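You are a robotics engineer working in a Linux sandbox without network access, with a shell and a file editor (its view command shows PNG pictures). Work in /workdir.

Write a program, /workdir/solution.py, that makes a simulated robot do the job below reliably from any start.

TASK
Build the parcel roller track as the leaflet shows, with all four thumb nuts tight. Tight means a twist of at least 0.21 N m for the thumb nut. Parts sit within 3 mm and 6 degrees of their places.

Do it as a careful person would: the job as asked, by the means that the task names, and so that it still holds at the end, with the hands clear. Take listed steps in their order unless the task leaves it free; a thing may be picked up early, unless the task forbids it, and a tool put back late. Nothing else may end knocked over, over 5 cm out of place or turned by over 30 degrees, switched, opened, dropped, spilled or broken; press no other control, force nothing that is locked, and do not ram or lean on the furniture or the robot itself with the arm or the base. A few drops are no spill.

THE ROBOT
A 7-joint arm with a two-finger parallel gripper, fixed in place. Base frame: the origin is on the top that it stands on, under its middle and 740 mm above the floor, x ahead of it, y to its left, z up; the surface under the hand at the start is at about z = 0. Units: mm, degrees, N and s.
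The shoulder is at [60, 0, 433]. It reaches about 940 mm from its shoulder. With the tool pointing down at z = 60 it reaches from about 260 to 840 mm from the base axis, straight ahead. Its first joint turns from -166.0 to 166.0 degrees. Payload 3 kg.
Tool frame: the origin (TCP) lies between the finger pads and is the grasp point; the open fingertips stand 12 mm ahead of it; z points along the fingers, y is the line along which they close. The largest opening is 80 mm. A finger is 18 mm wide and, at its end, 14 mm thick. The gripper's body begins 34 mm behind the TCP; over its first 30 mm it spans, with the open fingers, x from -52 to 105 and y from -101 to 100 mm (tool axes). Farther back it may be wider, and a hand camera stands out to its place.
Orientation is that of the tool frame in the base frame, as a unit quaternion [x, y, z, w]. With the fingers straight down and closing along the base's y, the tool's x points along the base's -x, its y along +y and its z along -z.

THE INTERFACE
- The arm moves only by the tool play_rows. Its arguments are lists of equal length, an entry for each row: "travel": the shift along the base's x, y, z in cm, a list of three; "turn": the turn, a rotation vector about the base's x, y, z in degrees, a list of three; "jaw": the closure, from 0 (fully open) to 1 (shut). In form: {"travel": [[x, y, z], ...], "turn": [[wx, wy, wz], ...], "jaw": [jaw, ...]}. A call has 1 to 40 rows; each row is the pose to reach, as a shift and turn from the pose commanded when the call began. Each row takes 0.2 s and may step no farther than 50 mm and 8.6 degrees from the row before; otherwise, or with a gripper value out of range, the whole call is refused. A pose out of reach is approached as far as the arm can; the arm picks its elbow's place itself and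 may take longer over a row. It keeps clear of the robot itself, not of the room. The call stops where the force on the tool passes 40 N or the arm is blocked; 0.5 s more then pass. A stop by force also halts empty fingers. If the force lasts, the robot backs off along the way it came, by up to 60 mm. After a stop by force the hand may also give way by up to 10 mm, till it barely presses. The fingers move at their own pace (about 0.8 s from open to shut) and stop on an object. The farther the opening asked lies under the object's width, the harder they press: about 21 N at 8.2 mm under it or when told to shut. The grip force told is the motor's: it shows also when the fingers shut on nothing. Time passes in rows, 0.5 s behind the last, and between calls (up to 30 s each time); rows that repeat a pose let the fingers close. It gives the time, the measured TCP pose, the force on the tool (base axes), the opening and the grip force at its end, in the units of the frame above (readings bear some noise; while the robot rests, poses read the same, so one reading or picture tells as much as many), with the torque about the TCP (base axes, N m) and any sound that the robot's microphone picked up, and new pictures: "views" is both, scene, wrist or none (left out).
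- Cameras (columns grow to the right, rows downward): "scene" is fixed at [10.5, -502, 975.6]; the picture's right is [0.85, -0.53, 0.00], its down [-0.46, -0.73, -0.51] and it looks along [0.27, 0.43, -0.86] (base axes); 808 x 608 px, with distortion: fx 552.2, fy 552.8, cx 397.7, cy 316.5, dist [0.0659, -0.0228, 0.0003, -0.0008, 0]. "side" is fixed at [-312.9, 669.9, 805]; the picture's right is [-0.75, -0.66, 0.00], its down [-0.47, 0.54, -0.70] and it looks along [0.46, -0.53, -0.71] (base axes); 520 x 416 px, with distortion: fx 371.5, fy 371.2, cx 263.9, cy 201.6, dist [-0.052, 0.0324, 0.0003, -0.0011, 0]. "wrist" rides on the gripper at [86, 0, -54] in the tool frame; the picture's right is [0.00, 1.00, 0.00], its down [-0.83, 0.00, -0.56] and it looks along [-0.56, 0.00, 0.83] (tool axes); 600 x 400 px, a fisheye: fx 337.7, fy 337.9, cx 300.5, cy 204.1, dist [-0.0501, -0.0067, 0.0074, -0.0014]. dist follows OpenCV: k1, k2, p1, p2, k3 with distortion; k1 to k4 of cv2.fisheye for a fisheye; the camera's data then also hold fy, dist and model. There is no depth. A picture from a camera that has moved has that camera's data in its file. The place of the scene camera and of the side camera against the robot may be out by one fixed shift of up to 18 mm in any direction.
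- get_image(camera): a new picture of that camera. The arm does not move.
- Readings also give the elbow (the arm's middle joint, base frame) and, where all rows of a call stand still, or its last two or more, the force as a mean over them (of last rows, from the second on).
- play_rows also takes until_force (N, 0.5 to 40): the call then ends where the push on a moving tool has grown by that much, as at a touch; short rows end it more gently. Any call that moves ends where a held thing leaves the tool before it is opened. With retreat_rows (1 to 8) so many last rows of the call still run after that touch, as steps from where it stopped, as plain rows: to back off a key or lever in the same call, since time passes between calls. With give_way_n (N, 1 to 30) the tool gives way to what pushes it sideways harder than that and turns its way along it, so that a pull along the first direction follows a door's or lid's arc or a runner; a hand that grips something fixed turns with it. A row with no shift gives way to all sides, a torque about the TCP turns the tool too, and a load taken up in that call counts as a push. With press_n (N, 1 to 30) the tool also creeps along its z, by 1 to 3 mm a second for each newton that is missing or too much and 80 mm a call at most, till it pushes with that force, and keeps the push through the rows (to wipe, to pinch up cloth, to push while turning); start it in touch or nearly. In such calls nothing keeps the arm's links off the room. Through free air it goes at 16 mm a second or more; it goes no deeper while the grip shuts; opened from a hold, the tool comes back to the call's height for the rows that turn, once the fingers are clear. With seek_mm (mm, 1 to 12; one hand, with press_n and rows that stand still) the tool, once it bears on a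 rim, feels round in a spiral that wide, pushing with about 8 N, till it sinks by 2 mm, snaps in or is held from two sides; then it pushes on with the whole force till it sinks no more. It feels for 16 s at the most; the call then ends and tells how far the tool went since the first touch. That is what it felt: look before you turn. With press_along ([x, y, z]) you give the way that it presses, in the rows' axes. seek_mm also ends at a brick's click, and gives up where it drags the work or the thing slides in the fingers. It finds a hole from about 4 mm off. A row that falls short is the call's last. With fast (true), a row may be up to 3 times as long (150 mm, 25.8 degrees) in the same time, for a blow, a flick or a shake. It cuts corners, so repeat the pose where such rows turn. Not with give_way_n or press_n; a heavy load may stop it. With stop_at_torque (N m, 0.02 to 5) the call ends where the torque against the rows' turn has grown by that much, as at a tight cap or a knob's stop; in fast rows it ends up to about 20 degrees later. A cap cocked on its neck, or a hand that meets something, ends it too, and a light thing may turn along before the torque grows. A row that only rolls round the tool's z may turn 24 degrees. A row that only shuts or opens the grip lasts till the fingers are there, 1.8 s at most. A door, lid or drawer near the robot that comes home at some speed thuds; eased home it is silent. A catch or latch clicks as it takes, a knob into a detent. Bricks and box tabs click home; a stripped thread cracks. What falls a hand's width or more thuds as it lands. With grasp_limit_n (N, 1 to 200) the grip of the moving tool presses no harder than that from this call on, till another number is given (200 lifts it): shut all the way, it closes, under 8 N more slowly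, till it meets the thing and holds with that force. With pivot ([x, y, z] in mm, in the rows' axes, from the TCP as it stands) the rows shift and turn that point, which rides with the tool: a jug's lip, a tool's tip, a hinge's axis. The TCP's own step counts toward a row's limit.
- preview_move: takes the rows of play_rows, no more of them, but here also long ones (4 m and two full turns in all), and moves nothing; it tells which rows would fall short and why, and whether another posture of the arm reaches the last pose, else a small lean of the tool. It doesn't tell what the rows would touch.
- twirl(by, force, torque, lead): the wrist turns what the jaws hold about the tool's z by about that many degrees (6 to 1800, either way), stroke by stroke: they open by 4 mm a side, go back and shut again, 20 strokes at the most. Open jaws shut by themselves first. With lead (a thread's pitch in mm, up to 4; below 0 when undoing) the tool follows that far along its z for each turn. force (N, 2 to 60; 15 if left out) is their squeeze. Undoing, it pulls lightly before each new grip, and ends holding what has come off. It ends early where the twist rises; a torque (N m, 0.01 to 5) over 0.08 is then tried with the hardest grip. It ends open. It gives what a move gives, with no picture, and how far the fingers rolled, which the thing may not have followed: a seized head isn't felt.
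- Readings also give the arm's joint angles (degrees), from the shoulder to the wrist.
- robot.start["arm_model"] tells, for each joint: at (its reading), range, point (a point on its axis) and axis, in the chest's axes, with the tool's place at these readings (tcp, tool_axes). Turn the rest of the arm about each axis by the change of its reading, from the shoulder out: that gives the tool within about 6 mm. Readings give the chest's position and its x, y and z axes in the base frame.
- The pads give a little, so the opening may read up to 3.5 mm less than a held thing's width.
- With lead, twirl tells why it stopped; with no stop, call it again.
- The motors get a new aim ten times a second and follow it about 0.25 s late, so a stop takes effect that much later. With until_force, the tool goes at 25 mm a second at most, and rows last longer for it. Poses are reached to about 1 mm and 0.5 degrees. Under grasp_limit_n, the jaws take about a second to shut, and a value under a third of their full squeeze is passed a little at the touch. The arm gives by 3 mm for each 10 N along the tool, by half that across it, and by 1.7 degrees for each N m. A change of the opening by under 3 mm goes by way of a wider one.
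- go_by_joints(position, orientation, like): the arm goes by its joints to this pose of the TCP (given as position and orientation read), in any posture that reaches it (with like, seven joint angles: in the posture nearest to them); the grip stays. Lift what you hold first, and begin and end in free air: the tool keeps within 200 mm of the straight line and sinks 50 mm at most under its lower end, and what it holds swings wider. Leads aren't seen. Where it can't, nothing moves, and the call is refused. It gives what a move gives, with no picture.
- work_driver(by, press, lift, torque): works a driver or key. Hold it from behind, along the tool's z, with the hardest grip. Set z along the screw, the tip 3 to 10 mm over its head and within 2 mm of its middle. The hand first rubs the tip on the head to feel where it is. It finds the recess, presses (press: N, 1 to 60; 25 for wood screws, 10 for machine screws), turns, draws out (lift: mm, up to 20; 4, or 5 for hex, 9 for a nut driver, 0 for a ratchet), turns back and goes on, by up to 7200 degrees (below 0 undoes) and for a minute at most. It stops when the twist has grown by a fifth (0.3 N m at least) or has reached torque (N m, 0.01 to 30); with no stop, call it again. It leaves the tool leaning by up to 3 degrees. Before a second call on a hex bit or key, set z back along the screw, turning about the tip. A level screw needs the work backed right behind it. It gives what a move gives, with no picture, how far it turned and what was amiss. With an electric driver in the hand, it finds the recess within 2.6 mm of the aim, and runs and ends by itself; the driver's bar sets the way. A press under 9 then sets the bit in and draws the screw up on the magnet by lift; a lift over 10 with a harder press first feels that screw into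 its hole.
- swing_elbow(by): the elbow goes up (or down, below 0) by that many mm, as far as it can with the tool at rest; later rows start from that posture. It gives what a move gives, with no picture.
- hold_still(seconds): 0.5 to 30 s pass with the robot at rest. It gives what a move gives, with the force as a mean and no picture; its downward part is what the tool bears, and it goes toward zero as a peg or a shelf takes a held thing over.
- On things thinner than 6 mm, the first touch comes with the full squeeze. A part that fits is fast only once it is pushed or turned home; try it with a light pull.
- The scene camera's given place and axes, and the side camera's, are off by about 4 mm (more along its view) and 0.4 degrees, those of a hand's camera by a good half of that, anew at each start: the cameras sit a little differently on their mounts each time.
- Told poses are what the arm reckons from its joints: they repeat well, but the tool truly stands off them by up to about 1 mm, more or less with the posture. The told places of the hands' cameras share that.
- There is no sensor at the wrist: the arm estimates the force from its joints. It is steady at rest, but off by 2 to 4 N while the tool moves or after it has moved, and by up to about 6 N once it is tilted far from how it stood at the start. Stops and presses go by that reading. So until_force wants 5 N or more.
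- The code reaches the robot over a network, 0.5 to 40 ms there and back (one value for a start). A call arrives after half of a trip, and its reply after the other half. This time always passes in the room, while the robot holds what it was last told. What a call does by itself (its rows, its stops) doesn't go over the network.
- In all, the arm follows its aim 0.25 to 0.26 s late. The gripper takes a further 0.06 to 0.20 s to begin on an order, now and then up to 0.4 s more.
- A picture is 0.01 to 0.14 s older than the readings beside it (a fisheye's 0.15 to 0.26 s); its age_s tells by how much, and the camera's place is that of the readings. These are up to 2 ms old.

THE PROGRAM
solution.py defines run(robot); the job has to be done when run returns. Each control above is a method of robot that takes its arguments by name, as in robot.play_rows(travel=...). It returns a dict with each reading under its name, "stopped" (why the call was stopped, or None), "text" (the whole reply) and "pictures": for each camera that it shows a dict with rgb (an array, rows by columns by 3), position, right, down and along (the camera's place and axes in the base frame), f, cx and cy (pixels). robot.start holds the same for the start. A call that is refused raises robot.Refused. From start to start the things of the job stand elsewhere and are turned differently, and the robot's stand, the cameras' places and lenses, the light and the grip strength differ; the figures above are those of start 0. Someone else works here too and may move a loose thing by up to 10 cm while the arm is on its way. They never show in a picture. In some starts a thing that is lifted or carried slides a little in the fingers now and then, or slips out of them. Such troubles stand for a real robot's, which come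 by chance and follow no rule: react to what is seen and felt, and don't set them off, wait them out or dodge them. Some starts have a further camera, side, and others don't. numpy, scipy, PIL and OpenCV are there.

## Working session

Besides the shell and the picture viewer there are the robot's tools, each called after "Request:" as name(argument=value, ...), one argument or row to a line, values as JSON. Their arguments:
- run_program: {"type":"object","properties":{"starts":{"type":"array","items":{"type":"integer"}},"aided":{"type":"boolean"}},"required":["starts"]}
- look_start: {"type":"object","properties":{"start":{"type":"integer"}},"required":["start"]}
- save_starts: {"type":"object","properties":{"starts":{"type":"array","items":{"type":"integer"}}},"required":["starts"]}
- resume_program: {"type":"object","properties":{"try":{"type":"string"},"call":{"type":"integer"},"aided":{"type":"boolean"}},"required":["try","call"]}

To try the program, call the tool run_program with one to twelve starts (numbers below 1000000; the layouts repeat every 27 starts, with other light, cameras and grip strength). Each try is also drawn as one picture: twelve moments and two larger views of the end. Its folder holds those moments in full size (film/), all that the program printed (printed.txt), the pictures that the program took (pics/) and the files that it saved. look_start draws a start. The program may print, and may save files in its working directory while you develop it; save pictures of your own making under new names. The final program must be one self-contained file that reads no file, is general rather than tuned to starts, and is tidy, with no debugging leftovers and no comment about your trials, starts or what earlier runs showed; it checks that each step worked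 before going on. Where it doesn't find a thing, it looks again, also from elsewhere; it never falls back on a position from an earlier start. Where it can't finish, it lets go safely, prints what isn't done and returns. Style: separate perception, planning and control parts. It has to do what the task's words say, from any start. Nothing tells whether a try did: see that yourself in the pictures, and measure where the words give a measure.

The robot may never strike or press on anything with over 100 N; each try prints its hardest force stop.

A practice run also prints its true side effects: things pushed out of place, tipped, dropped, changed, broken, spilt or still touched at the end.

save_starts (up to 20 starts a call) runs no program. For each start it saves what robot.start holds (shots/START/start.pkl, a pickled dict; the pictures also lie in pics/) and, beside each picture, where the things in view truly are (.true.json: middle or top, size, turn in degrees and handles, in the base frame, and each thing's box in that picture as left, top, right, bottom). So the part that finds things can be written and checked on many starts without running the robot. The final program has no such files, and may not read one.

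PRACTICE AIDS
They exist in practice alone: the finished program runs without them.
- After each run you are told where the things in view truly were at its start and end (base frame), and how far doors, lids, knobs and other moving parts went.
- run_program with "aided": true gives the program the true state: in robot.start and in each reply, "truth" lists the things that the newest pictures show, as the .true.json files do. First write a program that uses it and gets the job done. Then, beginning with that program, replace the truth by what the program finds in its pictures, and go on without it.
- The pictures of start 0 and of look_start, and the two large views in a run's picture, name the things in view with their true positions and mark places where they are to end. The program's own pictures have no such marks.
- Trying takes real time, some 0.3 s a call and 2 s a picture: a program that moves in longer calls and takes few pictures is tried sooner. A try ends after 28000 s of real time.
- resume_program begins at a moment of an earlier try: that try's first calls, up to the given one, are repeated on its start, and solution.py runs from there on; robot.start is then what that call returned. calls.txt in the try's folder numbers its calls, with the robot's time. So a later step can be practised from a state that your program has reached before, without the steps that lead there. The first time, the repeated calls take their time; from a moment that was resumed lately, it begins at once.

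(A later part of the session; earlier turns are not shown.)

```bash
cd /workdir/dev; wc -l src/*.py; cat src/00_head.py src/10_geometry.py src/20_models.py src/25_scene.py
```

```text
   20 src/00_head.py
  212 src/10_geometry.py
  140 src/20_models.py
   53 src/25_scene.py
  226 src/30_views.py
   67 src/35_charts.py
   75 src/40_room.py
  119 src/50_kinematics.py
  128 src/55_paths.py
   36 src/58_lookouts.py
  109 src/60_plans.py
   76 src/70_arm.py
 1261 total
"""Builds the parcel roller track: rollers, end stop, keeper bars, spacers, guide rails, nuts.

The file has five parts: geometry, the parts' models, perception, planning and control.
Lengths are in mm, angles in degrees, and poses are 4 x 4 matrices in the robot's base frame.
"""
import copy
import heapq
import itertools
from dataclasses import dataclass, field

import cv2
import numpy as np
from scipy import ndimage
from scipy.spatial.transform import Rotation


class Trouble(Exception):
    """A step did not work out; the message says why."""


# ======================================================================================
# Geometry
# ======================================================================================

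def pose(at=(0, 0, 0), yaw=0.0, pitch=0.0, roll=0.0):
    matrix = np.eye(4)
    matrix[:3, :3] = Rotation.from_euler("ZYX", [yaw, pitch, roll], degrees=True).as_matrix()
    matrix[:3, 3] = at
    return matrix


DOWN = pose(pitch=180)


def twist(vectors):
    """The poses of shifts (first three numbers) and rotation vectors (last three)."""
    vectors = np.asarray(vectors, float)
    matrices = np.tile(np.eye(4), (*vectors.shape[:-1], 1, 1))
    matrices[..., :3, :3] = Rotation.from_rotvec(vectors[..., 3:], degrees=True).as_matrix()
    matrices[..., :3, 3] = vectors[..., :3]
    return matrices


def rotation_vector(matrix):
    return Rotation.from_matrix(matrix[:3, :3]).as_rotvec(degrees=True)


def inverse(matrix):
    return np.linalg.inv(matrix)


def apply(matrix, points):
    return np.asarray(points, float) @ matrix[:3, :3].T + matrix[:3, 3]


def shifted(matrix, by):
    moved = matrix.copy()
    moved[:3, 3] += by
    return moved


def raised(matrix, height):
    return shifted(matrix, (0, 0, height))


def heading(vector):
    return float(np.degrees(np.arctan2(vector[1], vector[0])))


def wrapped(angle, period=360.0):
    return (angle + period / 2) % period - period / 2


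def length(vectors):
    return np.linalg.norm(vectors, axis=-1)


def unit(vectors):
    return vectors / np.maximum(length(vectors), 1e-9)[..., None]


def apart(first, second):
    """The horizontal distance of two poses."""
    return float(length(first[:2, 3] - second[:2, 3]))


def line_samples(start, end, step):
    """Points along a straight edge, and the edge's direction at each of them."""
    count = max(1, int(length(end - start) / step))
    share = (np.arange(count)[:, None] + 0.5) / count
    return start + share * (end - start), np.tile(unit(end - start), (count, 1))


def slab_span(start, direction, half):
    """The stretch of the rays start + t * direction that lies within +-half."""
    direction = np.where(np.abs(direction) < 1e-9, 1e-9, direction)
    first, second = (-half - start) / direction, (half - start) / direction
    return np.minimum(first, second), np.maximum(first, second)


class Solid:
    """A convex body; subclasses describe it in its own axes."""

    def __init__(self, frame, half):
        self.frame, self.half = frame, np.asarray(half, float)
        self.to_local = inverse(frame)

    def moved(self, matrix):
        return type(self)(matrix @ self.frame, self.half)

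    def grown(self, by):
        return type(self)(self.frame, self.half + by)

    def distance(self, points):
        excess = self.excess(apply(self.to_local, points))
        return length(np.maximum(excess, 0)) + np.minimum(excess.max(axis=-1), 0)

    def hides(self, eye, points):
        """Which of the points lie behind the body as seen from the eye."""
        start = apply(self.to_local, eye)
        direction = apply(self.to_local, points) - start
        enter, leave = self.span(start, direction)
        return np.minimum(leave, 1.0) - np.maximum(enter, 0.0) > 0.3 / length(direction)

    def edges(self, eye, step):
        """Points and directions on the edges that face the eye."""
        pieces = self.local_edges(apply(self.to_local, eye), step)
        if not pieces:
            return np.zeros((0, 3)), np.zeros((0, 3))
        points, directions = (np.vstack(column) for column in zip(*pieces))
        return apply(self.frame, points), directions @ self.frame[:3, :3].T


class Box(Solid):
    @classmethod
    def spanning(cls, x, y, z):
        limits = np.array([x, y, z], float)
        return cls(pose(limits.mean(axis=1)), np.ptp(limits, axis=1) / 2)

    def excess(self, points):
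        return np.abs(points) - self.half

    def span(self, start, direction):
        enter, leave = slab_span(start, direction, self.half)
        return enter.max(axis=-1), leave.min(axis=-1)

    def local_edges(self, eye, step):
        pieces = []
        for axis, signs in itertools.product(range(3), itertools.product((-1, 1), repeat=2)):
            across = [other for other in range(3) if other != axis]
            if (eye[across] * signs > self.half[across]).any():
                start, end = -self.half, self.half.copy()
                start[across] = end[across] = self.half[across] * signs
                pieces.append(line_samples(start, end, step))
        return pieces


class Rod(Solid):
    """A cylinder along its z; half holds the radius twice, then half the length."""

    @classmethod
    def upright(cls, radius, z, at=(0, 0)):
        return cls(pose((*at, np.mean(z))), (radius, radius, np.ptp(z) / 2))

    @classmethod
    def along_x(cls, radius, x):
        return cls(pose((np.mean(x), 0, 0), pitch=90), (radius, radius, np.ptp(x) / 2))

    def excess(self, points):
        return np.stack([length(points[..., :2]) - self.half[0],
                         np.abs(points[..., 2]) - self.half[2]], axis=-1)

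    def span(self, start, direction):
        square = np.maximum((direction[..., :2] ** 2).sum(axis=-1), 1e-9)
        middle = -(direction[..., :2] @ start[:2]) / square
        spread = middle ** 2 - (start[:2] @ start[:2] - self.half[0] ** 2) / square
        spread = np.sqrt(np.maximum(spread, 0))
        enter, leave = slab_span(start[2], direction[..., 2], self.half[2])
        return np.maximum(enter, middle - spread), np.minimum(leave, middle + spread)

    def rim(self, side, step):
        count = max(12, int(2 * np.pi * self.half[0] / step))
        angle = np.arange(count) * 2 * np.pi / count
        cos, sin = np.cos(angle), np.sin(angle)
        return (np.c_[cos, sin, np.full(count, side)] * self.half,
                np.c_[-sin, cos, np.zeros(count)])

    def local_edges(self, eye, step):
        radius, pieces = self.half[0], []
        for side in (-1, 1):
            points, directions = self.rim(side, step)
            seen = (eye[2] * side > self.half[2]) | (points[:, :2] @ eye[:2] > radius ** 2)
            pieces.append((points[seen], directions[seen]))
            if length(eye[:2]) > 1.5 * radius:
                angle = np.arctan2(eye[1], eye[0]) + side * np.arccos(radius / length(eye[:2]))
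                foot = np.array([np.cos(angle), np.sin(angle), -1]) * self.half
                pieces.append(line_samples(foot, foot * (1, 1, -1), step))
        return pieces


class Bore(Rod):
    """A through hole: it shows its near rim and neither hides nor blocks anything."""

    def distance(self, points):
        return np.full(np.shape(points)[:-1], np.inf)

    def hides(self, eye, points):
        return np.zeros(len(points), bool)

    def local_edges(self, eye, step):
        return [self.rim(np.sign(eye[2]), step)] if abs(eye[2]) > self.half[2] else []


def placed(solids, matrix):
    return [solid.moved(matrix) for solid in solids]


def hidden(solids, eye, points):
    mask = np.zeros(len(points), bool)
    for solid in solids:
        mask |= solid.hides(eye, points)
    return mask


def gap(solids, centres, radii):
    """The least distance of spheres (last but one axis) from the solids."""
    least = np.full(np.shape(centres)[:-2], np.inf)
    for solid in solids:
        least = np.minimum(least, (solid.distance(centres) - radii).min(axis=-1))
    return least


# ======================================================================================
# The parts in their own axes: x runs along a part, and the fingers close along its y
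# ======================================================================================

def ramp(value, low, high):
    return np.clip((value - low) / (high - low), 0, 1)


def excess_of(colours, weights):
    """A colour difference, relative to the colour's brightness."""
    return colours @ np.array(weights, np.float32) / (colours.max(axis=-1) + 12)


def blue(colours):
    return ramp(excess_of(colours, (-1, 0, 1)), 0.2, 0.36)


def green(colours):
    return ramp(np.minimum(excess_of(colours, (-1, 1, 0)), excess_of(colours, (0, 1, -1))),
                0.10, 0.25)


def red(colours):
    return ramp(excess_of(colours, (1, -1, 0)), 0.36, 0.48)


def yellow(colours):
    return ramp(excess_of(colours, (0, 1, -1)), 0.32, 0.48)


@dataclass(eq=False)
class Model:
    """A part's solids and the colour to look for; lines are edges that no solid accounts for."""
    name: str
    solids: list
    tint: object = None
    step: float = 3.0
    lines: list = field(default_factory=list)

    def edges(self, eye):
        pieces = [solid.edges(eye, self.step) for solid in self.solids]
        pieces += [line_samples(*np.array(line, float), self.step) for line in self.lines]
        points, directions = (np.vstack(column) for column in zip(*pieces))
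        seen = ~hidden([solid.grown(-0.05) for solid in self.solids], eye, points)
        return points[seen], directions[seen]


@dataclass(eq=False)
class Kind(Model):
    """A kind of loose part, and how it may be gripped.

    half is half its size. The grip lies rise above its middle, at one of the slides along it,
    and leans by one of the pitches. Each of the twins is a pose in which it looks the same.
    """
    half: tuple = ()
    rise: float = 0.0
    slides: tuple = (0,)
    pitches: tuple = (0, 12, -12, 24, -24, 36)
    twins: tuple = (pose(), pose(yaw=180))

    @property
    def width(self):
        return 2 * self.half[1]


def roller(name, tint):
    solids = [Rod.along_x(15, (-64, 64)), Rod.along_x(3.8, (64, 78)), Rod.along_x(3.8, (-78, -64))]
    twins = [pose(yaw=yaw, roll=roll) for yaw in (0, 180) for roll in range(-45, 46, 15)]
    return Kind(name, solids, tint, 2.5, half=(78, 15, 15), rise=3, slides=(0, 20, -20, 40, -40),
                twins=twins)


def bar(name, thickness, tint):
    z = (-thickness / 2, thickness / 2)
    solids = [Box.spanning((-185, 185), (-9.5, 9.5), z), Bore.upright(4.7, z, (172, 0)),
              Bore.upright(4.7, z, (-172, 0))]
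    return Kind(name, solids, tint, half=(185, 9.5, thickness / 2), rise=4,
                slides=(0, 22, -22, 45, -45, 65, -65), pitches=(0, 12, -12))


def ring(name, solids, bore, rise, pitches):
    """A part that goes over a stud; the first of its solids is the widest and the uppermost."""
    radius, top = solids[0].half[0], solids[0].frame[2, 3] + solids[0].half[2]
    return Kind(name, solids + [Bore.upright(bore, (-top, top))], None, 1.5,
                half=(radius, radius, top), rise=rise, pitches=pitches,
                twins=[pose(yaw=yaw) for yaw in range(0, 360, 20)])


STEEL_ROLLER = roller("steel roller", None)
BRAKE_ROLLER = roller("brake roller", green)
END_STOP = Kind("end stop", [Box.spanning((-62, 62), (-4, 4), (-25, 25)),
                             Box.spanning((62, 78), (-4, 4), (-25, -16)),
                             Box.spanning((-78, -62), (-4, 4), (-25, -16))],
                red, 2.5, half=(78, 4, 25), rise=19, slides=(0, 20, -20))
KEEPER_BAR = bar("keeper bar", 4, None)
GUIDE_RAIL = bar("guide rail", 12, yellow)
SPACER = ring("spacer", [Rod.upright(9, (-10, 10))], 4.4, 11, (0, 15, -15, 30))
THUMB_NUT = ring("thumb nut", [Rod.upright(13.8, (-3.5, 7.5)), Rod.upright(8, (-7.5, -3.5))],
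                 4.1, 10.5, (0,))

RAIL_TOP, STUD_TOP = 40.0, 90.0
STUDS = list(itertools.product((-172, 172), (-78, 78)))
NOTCHES = [-140 + 42 * index for index in range(7)] + [147]


def frame_model():
    """The frame: x points to its red end."""
    solids = [Box.spanning((-185, 185), y, (4, RAIL_TOP)) for y in ((-88, -68), (68, 88))]
    solids += [Box.spanning((x - 15, x + 15), (-68, 68), (4, 11.5)) for x in (-165, 0, 165)]
    solids += [Rod.upright(3.95, (RAIL_TOP, STUD_TOP), stud) for stud in STUDS]
    lines = [((x + lip, 68.5 * side, RAIL_TOP), (x + lip, 79 * side, RAIL_TOP))
             for x, lip, side in itertools.product(NOTCHES, (-6.4, 6.4), (-1, 1))]
    return Model("frame", solids, None, 3.0, lines)


FRAME = frame_model()


def finger_solids(opening):
    """The fingers in the tool's axes, a little oversize."""
    solids = []
    for side in (-1, 1):
        inner = side * opening / 2
        solids.append(Box.spanning((-10, 10), sorted((inner - side * 0.5, inner + side * 15)), (-9, 12)))
        solids.append(Box.spanning((-12, 12), sorted((inner + side * 2, inner + side * 30)), (-45, -7)))
    return solids


def finger_lines(side):
    """The edges of one open finger that the hand camera sees."""
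    lines = [((9, 49.3, -5), (9, 49.3, 8)), ((9, 54.26, -5), (9, 54.26, 8)),
             ((9, 41, 9.09), (9, 52.5, 9.09)), ((7, 48.04, -6), (-7, 48.04, -6)),
             ((-8.28, 41, -6), (-8.28, 47.5, -6))]
    return list(np.array(lines) * (1, side, 1))


OPEN_FINGERS = Model("fingers", [], None, 0.5, finger_lines(-1) + finger_lines(1))
FINGER_WHITE = [(9, y, z) for y in (-51.8, 51.8) for z in range(-4, 8, 2)]


def outline(*corners):
    return list(zip(corners, corners[1:] + corners[:1]))


TABLE_HALF = (399, 599)
TABLE = Model("table", [], None, 12.0, outline(*[
    (x * TABLE_HALF[0], y * TABLE_HALF[1], 0) for x, y in ((-1, -1), (1, -1), (1, 1), (-1, 1))]))
LEAFLET = Model("leaflet", [], None, 8.0,
                outline((0, -210, 0), (148.5, -210, 257.2), (148.5, 210, 257.2), (0, 210, 0)))

# In the table's axes, x towards the wall: wall, window sill and what the next tables carry.
FURNITURE = [Box.spanning((400, 900), (-2000, 2000), (-500, 2000)),
             Box.spanning((338, 400), (-2000, 2000), (296, 350)),
             Box.spanning((-400, 400), (635, 2000), (0, 100)),
             Box.spanning((-400, 400), (-2000, -635), (0, 100))]
LEAFLET_BOARD = Box(pose((76, 0, 128), pitch=30), (4, 212, 151))
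GROUND = Box.spanning((-2000, 2000), (-2000, 2000), (-500, 0))
CLUTTER = Box.spanning((-2000, 2000), (-2000, 2000), (-500, 58))
FRAME_BLOCK = Box.spanning((-187, 187), (-93, 93), (0, STUD_TOP))


@dataclass(eq=False)
class Part:
    model: Model
    where: np.ndarray

    @property
    def solids(self):
        return placed(self.model.solids, self.where)


@dataclass
class Scene:
    """What is known of the workplace; built parts are kept in the frame's axes."""
    furniture: list
    frame: np.ndarray
    loose: list = field(default_factory=list)
    built: list = field(default_factory=list)

    def work(self):
        """The solids of the frame and of all that has been built on it."""
        solids = FRAME.solids + [solid for part in self.built for solid in part.solids]
        return placed(solids, self.frame)

    def obstacles(self, without=None):
        parts = [solid for part in self.loose if part is not without for solid in part.solids]
        return [GROUND] + self.furniture + self.work() + parts

    def airspace(self):
        """The generous bounds that the arm stays outside of between its errands."""
        return [CLUTTER, FRAME_BLOCK.moved(self.frame)] + self.furniture
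```

```bash
cd /workdir/dev; cat src/30_views.py src/35_charts.py
```

```text
# ======================================================================================
# Perception: pictures, and fitting a model's edges to them
# ======================================================================================

CAMERA_MOUNT = pose((85.7, 0, -55.5), pitch=-34.24) @ pose(yaw=90)
SMALL_STEPS = twist(0.05 * np.eye(6))


def edge_field(colours):
    """Each pixel's edge strength (0 to 1), as a vector at twice the angle of its gradient."""
    levels = cv2.GaussianBlur(np.log(colours + 12), (0, 0), 0.8)
    across, down = (cv2.Sobel(levels, cv2.CV_32F, *order, scale=1 / 8) for order in ((1, 0), (0, 1)))
    vectors = np.stack([(across ** 2 - down ** 2).sum(axis=-1), 2 * (across * down).sum(axis=-1)], -1)
    return vectors / ((across ** 2 + down ** 2).sum(axis=-1, keepdims=True) + 0.003)


class View:
    """One picture of the hand camera, with the pose of the tool that took it."""

    def __init__(self, picture, tool, opening):
        self.tool, self.mount = tool, CAMERA_MOUNT
        self.focal = np.array([picture["f"], picture.get("fy", picture["f"])])
        self.centre = np.array([picture["cx"], picture["cy"]])
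        self.distortion = np.array(picture["dist"][:4])
        self.image = np.asarray(picture["rgb"], np.float32)[..., :3]
        self.size = np.array(self.image.shape[1::-1])
        self.cover = placed(finger_solids(opening), tool)
        self.fields = {}

    @property
    def eye(self):
        return apply(self.tool, self.mount[:3, 3])

    def from_pose(self, tool):
        """The same camera at another pose of the tool, to tell what it would show there."""
        other = copy.copy(self)
        other.tool, other.cover = tool, placed(finger_solids(80), tool)
        return other

    def sharpness(self, points):
        """A measure of how near and how steeply the camera looks down on the points."""
        rays = points - self.eye
        return 100 * np.abs(rays[..., 2]) / length(rays) ** 2

    def project(self, points):
        camera = self.tool @ self.mount
        local = (np.asarray(points) - camera[:3, 3]) @ camera[:3, :3]
        off_axis = np.maximum(length(local[..., :2]), 1e-9)
        angle = np.minimum(np.arctan2(off_axis, local[..., 2]), 1.4)
        bent = angle * np.polyval([*self.distortion[::-1], 1.0], angle ** 2)
        return local[..., :2] * (bent / off_axis)[..., None] * self.focal + self.centre

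    def shows(self, points, cover=(), border=4):
        """Which points are inside the picture and not hidden by the fingers or by cover."""
        pixels = self.project(points)
        inside = ((pixels > border) & (pixels < self.size - 1 - border)).all(axis=-1)
        inside &= (length(pixels - self.centre) < 335) & (pixels[..., 1] < self.size[1] - 25)
        inside[inside] = ~hidden([*self.cover, *cover], self.eye, points[inside])
        return inside

    def colours(self, pixels):
        grid = np.asarray(pixels, np.float32).reshape(len(pixels), -1, 2)
        found = cv2.remap(self.image, grid, None, cv2.INTER_LINEAR,
                          borderMode=cv2.BORDER_REPLICATE)
        return found.reshape(*np.shape(pixels)[:-1], 3)

    def edges(self, blur, tint=None):
        """The picture's edge field; with a tint, the edges of other colours count for less."""
        if tint not in self.fields:
            near = 1.0 if tint is None else cv2.dilate(tint(self.image), np.ones((5, 5)))[..., None]
            self.fields[tint] = edge_field(self.image) * (0.15 + 0.85 * near)
        return cv2.GaussianBlur(self.fields[tint], (0, 0), blur)


class Trace:
    """Sample points on a model's visible edges in one view, and the contrast across them."""

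    STEP = 0.5

    def __init__(self, view, model, where, reach, cover=()):
        self.view, self.reach = view, reach
        eye = apply(inverse(where), view.eye)
        points, directions = model.edges(eye)
        seen = view.shows(apply(where, points), cover)
        self.points, self.directions = points[seen], directions[seen]
        self.pixels = view.project(apply(where, self.points))
        ahead = view.project(apply(where, self.points + 0.1 * self.directions))
        self.tangents = unit(ahead - self.pixels)
        self.normals = self.tangents[:, ::-1] * (-1, 1)
        self.offsets = np.arange(-reach, reach + 0.01, self.STEP)
        self.contrast, self.strength = self.measure(model.tint)

    def measure(self, tint):
        if not len(self.points):
            return np.zeros((2, 0, len(self.offsets)))
        across = np.arange(-self.reach - 2, self.reach + 2.01, self.STEP)
        line = self.pixels[:, None] + across[:, None] * self.normals[:, None]
        colours = np.mean([self.view.colours(line + slide * self.tangents[:, None])
                           for slide in (-1.2, 0, 1.2)], axis=0)
        contrast = length(colours[:, 6:-2] - colours[:, 2:-6])
        relative = contrast / (length(colours[:, 4:-4]) + 40)
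        strength = relative / (relative + 0.12)
        if tint is not None:
            share = tint(colours)
            strength *= 0.15 + 0.85 * np.maximum(share[:, 8:], share[:, :-8])
        return contrast, strength

    def slopes(self, where):
        """How far the points move across their edges for each mm and degree of the pose."""
        moved = self.view.project([apply(where @ step, self.points) for step in SMALL_STEPS])
        return ((moved - self.pixels) * self.normals).sum(axis=-1).T / 0.05

    def nearest_edges(self):
        """For each point, the offset of the most likely edge in the picture, and its weight."""
        left, middle, right = self.contrast[:, :-2], self.contrast[:, 1:-1], self.contrast[:, 2:]
        merit = np.where((middle >= left) & (middle > right), self.strength[:, 1:-1], 0)
        nearness = np.exp(-(self.offsets[1:-1] / self.reach) ** 2)
        pick = np.arange(len(merit)), (merit * nearness).argmax(axis=1)
        curve = np.minimum(left[pick] - 2 * middle[pick] + right[pick], -1e-6)
        fine = np.clip(0.5 * (left[pick] - right[pick]) / curve, -0.5, 0.5)
        return self.offsets[1:-1][pick[1]] + fine * self.STEP, merit[pick]


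@dataclass
class Fit:
    where: np.ndarray
    support: float
    spread: np.ndarray


def robust_step(rows, offsets, weights, prior, drift, scale):
    """A least-squares step that discounts stray edges and is held back by a prior."""
    stiffness = np.diag(1 / np.maximum(prior, 1e-4) ** 2)
    step = np.zeros(len(prior))
    for width in np.array([3, 2, 1.4, 1, 1]) * scale:
        trust = weights / (1 + ((offsets - rows @ step) / width) ** 2) ** 2
        normal = rows.T @ (rows * trust[:, None]) + stiffness
        step = np.linalg.solve(normal, rows.T @ (trust * offsets) - stiffness @ drift)
    return step, np.sqrt(np.diag(np.linalg.inv(normal)))


def visible_traces(model, where, views, reach, cover):
    traces = [Trace(view, model, where, reach, cover) for view in views]
    return [trace for trace in traces if len(trace.points)]


def edge_support(model, where, views, cover=()):
    """The mean strength of the edges that lie where the model has them."""
    found = [trace.nearest_edges() for trace in visible_traces(model, where, views, 2, cover)]
    if not found:
        return 0.0
    offsets, weights = (np.concatenate(column) for column in zip(*found))
    return float(np.mean(weights * np.exp(-(offsets / 1.3) ** 2)))


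def alignment(view, points, directions, poses, blur, tint=None):
    """For each of many poses, how well some points on a model's edges lie on the picture's."""
    def pixels_of(spots, frames):
        return view.project(spots @ frames[..., :3, :3].swapaxes(-1, -2) + frames[..., None, :3, 3])

    pixels = pixels_of(points, poses)
    tangents = unit(pixels_of(points + directions, poses) - pixels)
    found = cv2.remap(view.edges(blur, tint), np.float32(pixels), None, cv2.INTER_LINEAR)
    return (found[..., 0] * (tangents[..., 1] ** 2 - tangents[..., 0] ** 2)
            - found[..., 1] * 2 * tangents[..., 0] * tangents[..., 1]).sum(axis=1)


def scan(model, where, views, extent, cover=()):
    """The best pose on a grid of shifts and turns; extent gives the range of each of the six."""
    traces = visible_traces(model, where, views, 1, cover)
    if not traces:
        return where
    rows = np.vstack([trace.slopes(where) for trace in traces])
    pixel_range = np.percentile(np.abs(rows), 97, axis=0) * extent
    for stride in (2, 3, 4, 6, 9, 14, 20):
        counts = np.ceil(pixel_range / stride).astype(int)
        if np.prod(2 * counts + 1) < 1500:
            break
    poses = where @ twist(np.array(list(itertools.product(
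        *[np.linspace(-size, size, 2 * count + 1) for size, count in zip(extent, counts)]))))
    merit = 0.0
    for trace in traces:
        some = slice(None, None, 1 + len(rows) // 300)
        merit += alignment(trace.view, trace.points[some], trace.directions[some], poses,
                           stride / 2, model.tint)
    return poses[merit.argmax()]


def fit(model, where, views, prior, cover=(), reaches=(6, 4, 3, 2, 2)):
    """Moves the model onto the pictures' edges; prior tells how unsure each of the six is."""
    prior, drift = np.array(prior, float), np.zeros(6)
    spread = prior
    for reach in reaches:
        traces = visible_traces(model, where, views, reach, cover)
        if not traces:
            return Fit(where, 0.0, prior)
        rows = np.vstack([trace.slopes(where) for trace in traces])
        offsets, weights = (np.concatenate(column)
                            for column in zip(*[trace.nearest_edges() for trace in traces]))
        step, spread = robust_step(rows, offsets, weights, prior, drift, reach / 2.5)
        where, drift = where @ twist(step), drift + step
    return Fit(where, edge_support(model, where, views, cover), spread)


class Calibration:
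    """The camera's true mount and its white balance, from the open fingers in its pictures."""

    def __init__(self, views):
        own = [view.from_pose(np.eye(4)) for view in views]
        for view in own:
            view.cover = []
        rough = scan(OPEN_FINGERS, np.eye(4), own, (6.5, 6.5, 6.5, 0, 0, 0))
        found = fit(OPEN_FINGERS, rough, own, (3, 3, 3, 0.25, 0.25, 0.25))
        if found.support < 0.4:
            raise Trouble("the hand camera does not show the fingers")
        self.mount = inverse(found.where) @ CAMERA_MOUNT
        whites = np.vstack([view.colours(view.project(apply(found.where, FINGER_WHITE)))[:, None]
                            for view in own])[:, 0]
        whites = whites[whites.max(axis=1) <= np.median(whites.max(axis=1))]
        self.gain = np.float32(np.median(whites.mean(axis=1, keepdims=True) / whites, axis=0))

    def correct(self, view):
        view.mount, view.image, view.fields = self.mount, view.image * self.gain, {}
        return view


# ======================================================================================
# Perception: charts of the table, and matching outlines on them
# ======================================================================================

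class Chart:
    """A grid of cells on a level plane; its columns run along the origin's x, its rows along y."""

    def __init__(self, origin, half, cell):
        self.origin, self.cell = origin, cell
        x, y = np.meshgrid(*[np.arange(-size, size + 0.01, cell) for size in half])
        self.points = apply(origin, np.stack([x, y, np.zeros_like(x)], axis=-1))

    def mosaic(self, views, measure, cover=()):
        """The mean of measure(colours) over the views, the near and steep ones counting most.

        It also tells which cells any view shows.
        """
        size = self.points.shape[1::-1]
        total, weights = 0.0, np.zeros(size[::-1], np.float32)
        for view in views:
            coarse = self.points[1::3, 1::3]
            weight = view.shows(coarse, cover) * view.sharpness(coarse) ** 8
            weight = cv2.resize(weight.astype(np.float32), size, interpolation=cv2.INTER_NEAREST)
            weight = cv2.erode(weight, np.ones((3, 3), np.uint8))
            if weight.any():
                values = measure(view.colours(view.project(self.points)))
                total = total + np.atleast_3d(values) * weight[..., None]
                weights += weight
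        return total / np.maximum(weights, 1e-20)[..., None], weights > 0

    def matches(self, layers, template, reach, yaws, count=1, spacing=0.0):
        """The best (score, pose) pairs of a template(x, y, yaw), which gives a kernel per layer."""
        cells = int(reach / self.cell) + 1
        x, y = np.meshgrid(*[np.arange(-cells, cells + 1) * self.cell] * 2)
        best, best_yaw = np.full(layers.shape[:2], -np.inf), np.zeros(layers.shape[:2])
        planes = cv2.split(np.float32(layers))
        for yaw in yaws:
            cos, sin = np.cos(np.radians(yaw)), np.sin(np.radians(yaw))
            kernels = template(cos * x + sin * y, cos * y - sin * x, yaw)
            score = sum(cv2.filter2D(plane, -1, np.float32(kernel), borderType=cv2.BORDER_CONSTANT)
                        for plane, kernel in zip(planes, kernels))
            best_yaw[score > best] = yaw
            best = np.maximum(best, score)
        peaks = np.argwhere(best == ndimage.maximum_filter(best, 1 + 2 * int(1 + spacing / self.cell)))
        peaks = sorted(map(tuple, peaks), key=lambda peak: -best[peak])[:count]
        return [(float(best[peak]), pose(self.points[peak], heading(self.origin[:3, 0]) + best_yaw[peak]))
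                for peak in peaks]


def mean_over(region):
    return region / max(region.sum(), 1e-9)


def oblong(x, y, half_length, half_width):
    return (np.abs(x) <= half_length) & (np.abs(y) <= half_width)


def outline_template(half_length, half_width, blur):
    """A rectangle's four sides, to be matched on an edge field."""
    def template(x, y, yaw):
        ends = np.exp(-((np.abs(x) - half_length) / blur) ** 2) * (np.abs(y) < half_width)
        sides = np.exp(-((np.abs(y) - half_width) / blur) ** 2) * (np.abs(x) < half_length)
        kernel = (ends - sides) / (ends + sides).sum()
        return kernel * np.cos(np.radians(2 * yaw)), kernel * np.sin(np.radians(2 * yaw))
    return template
```

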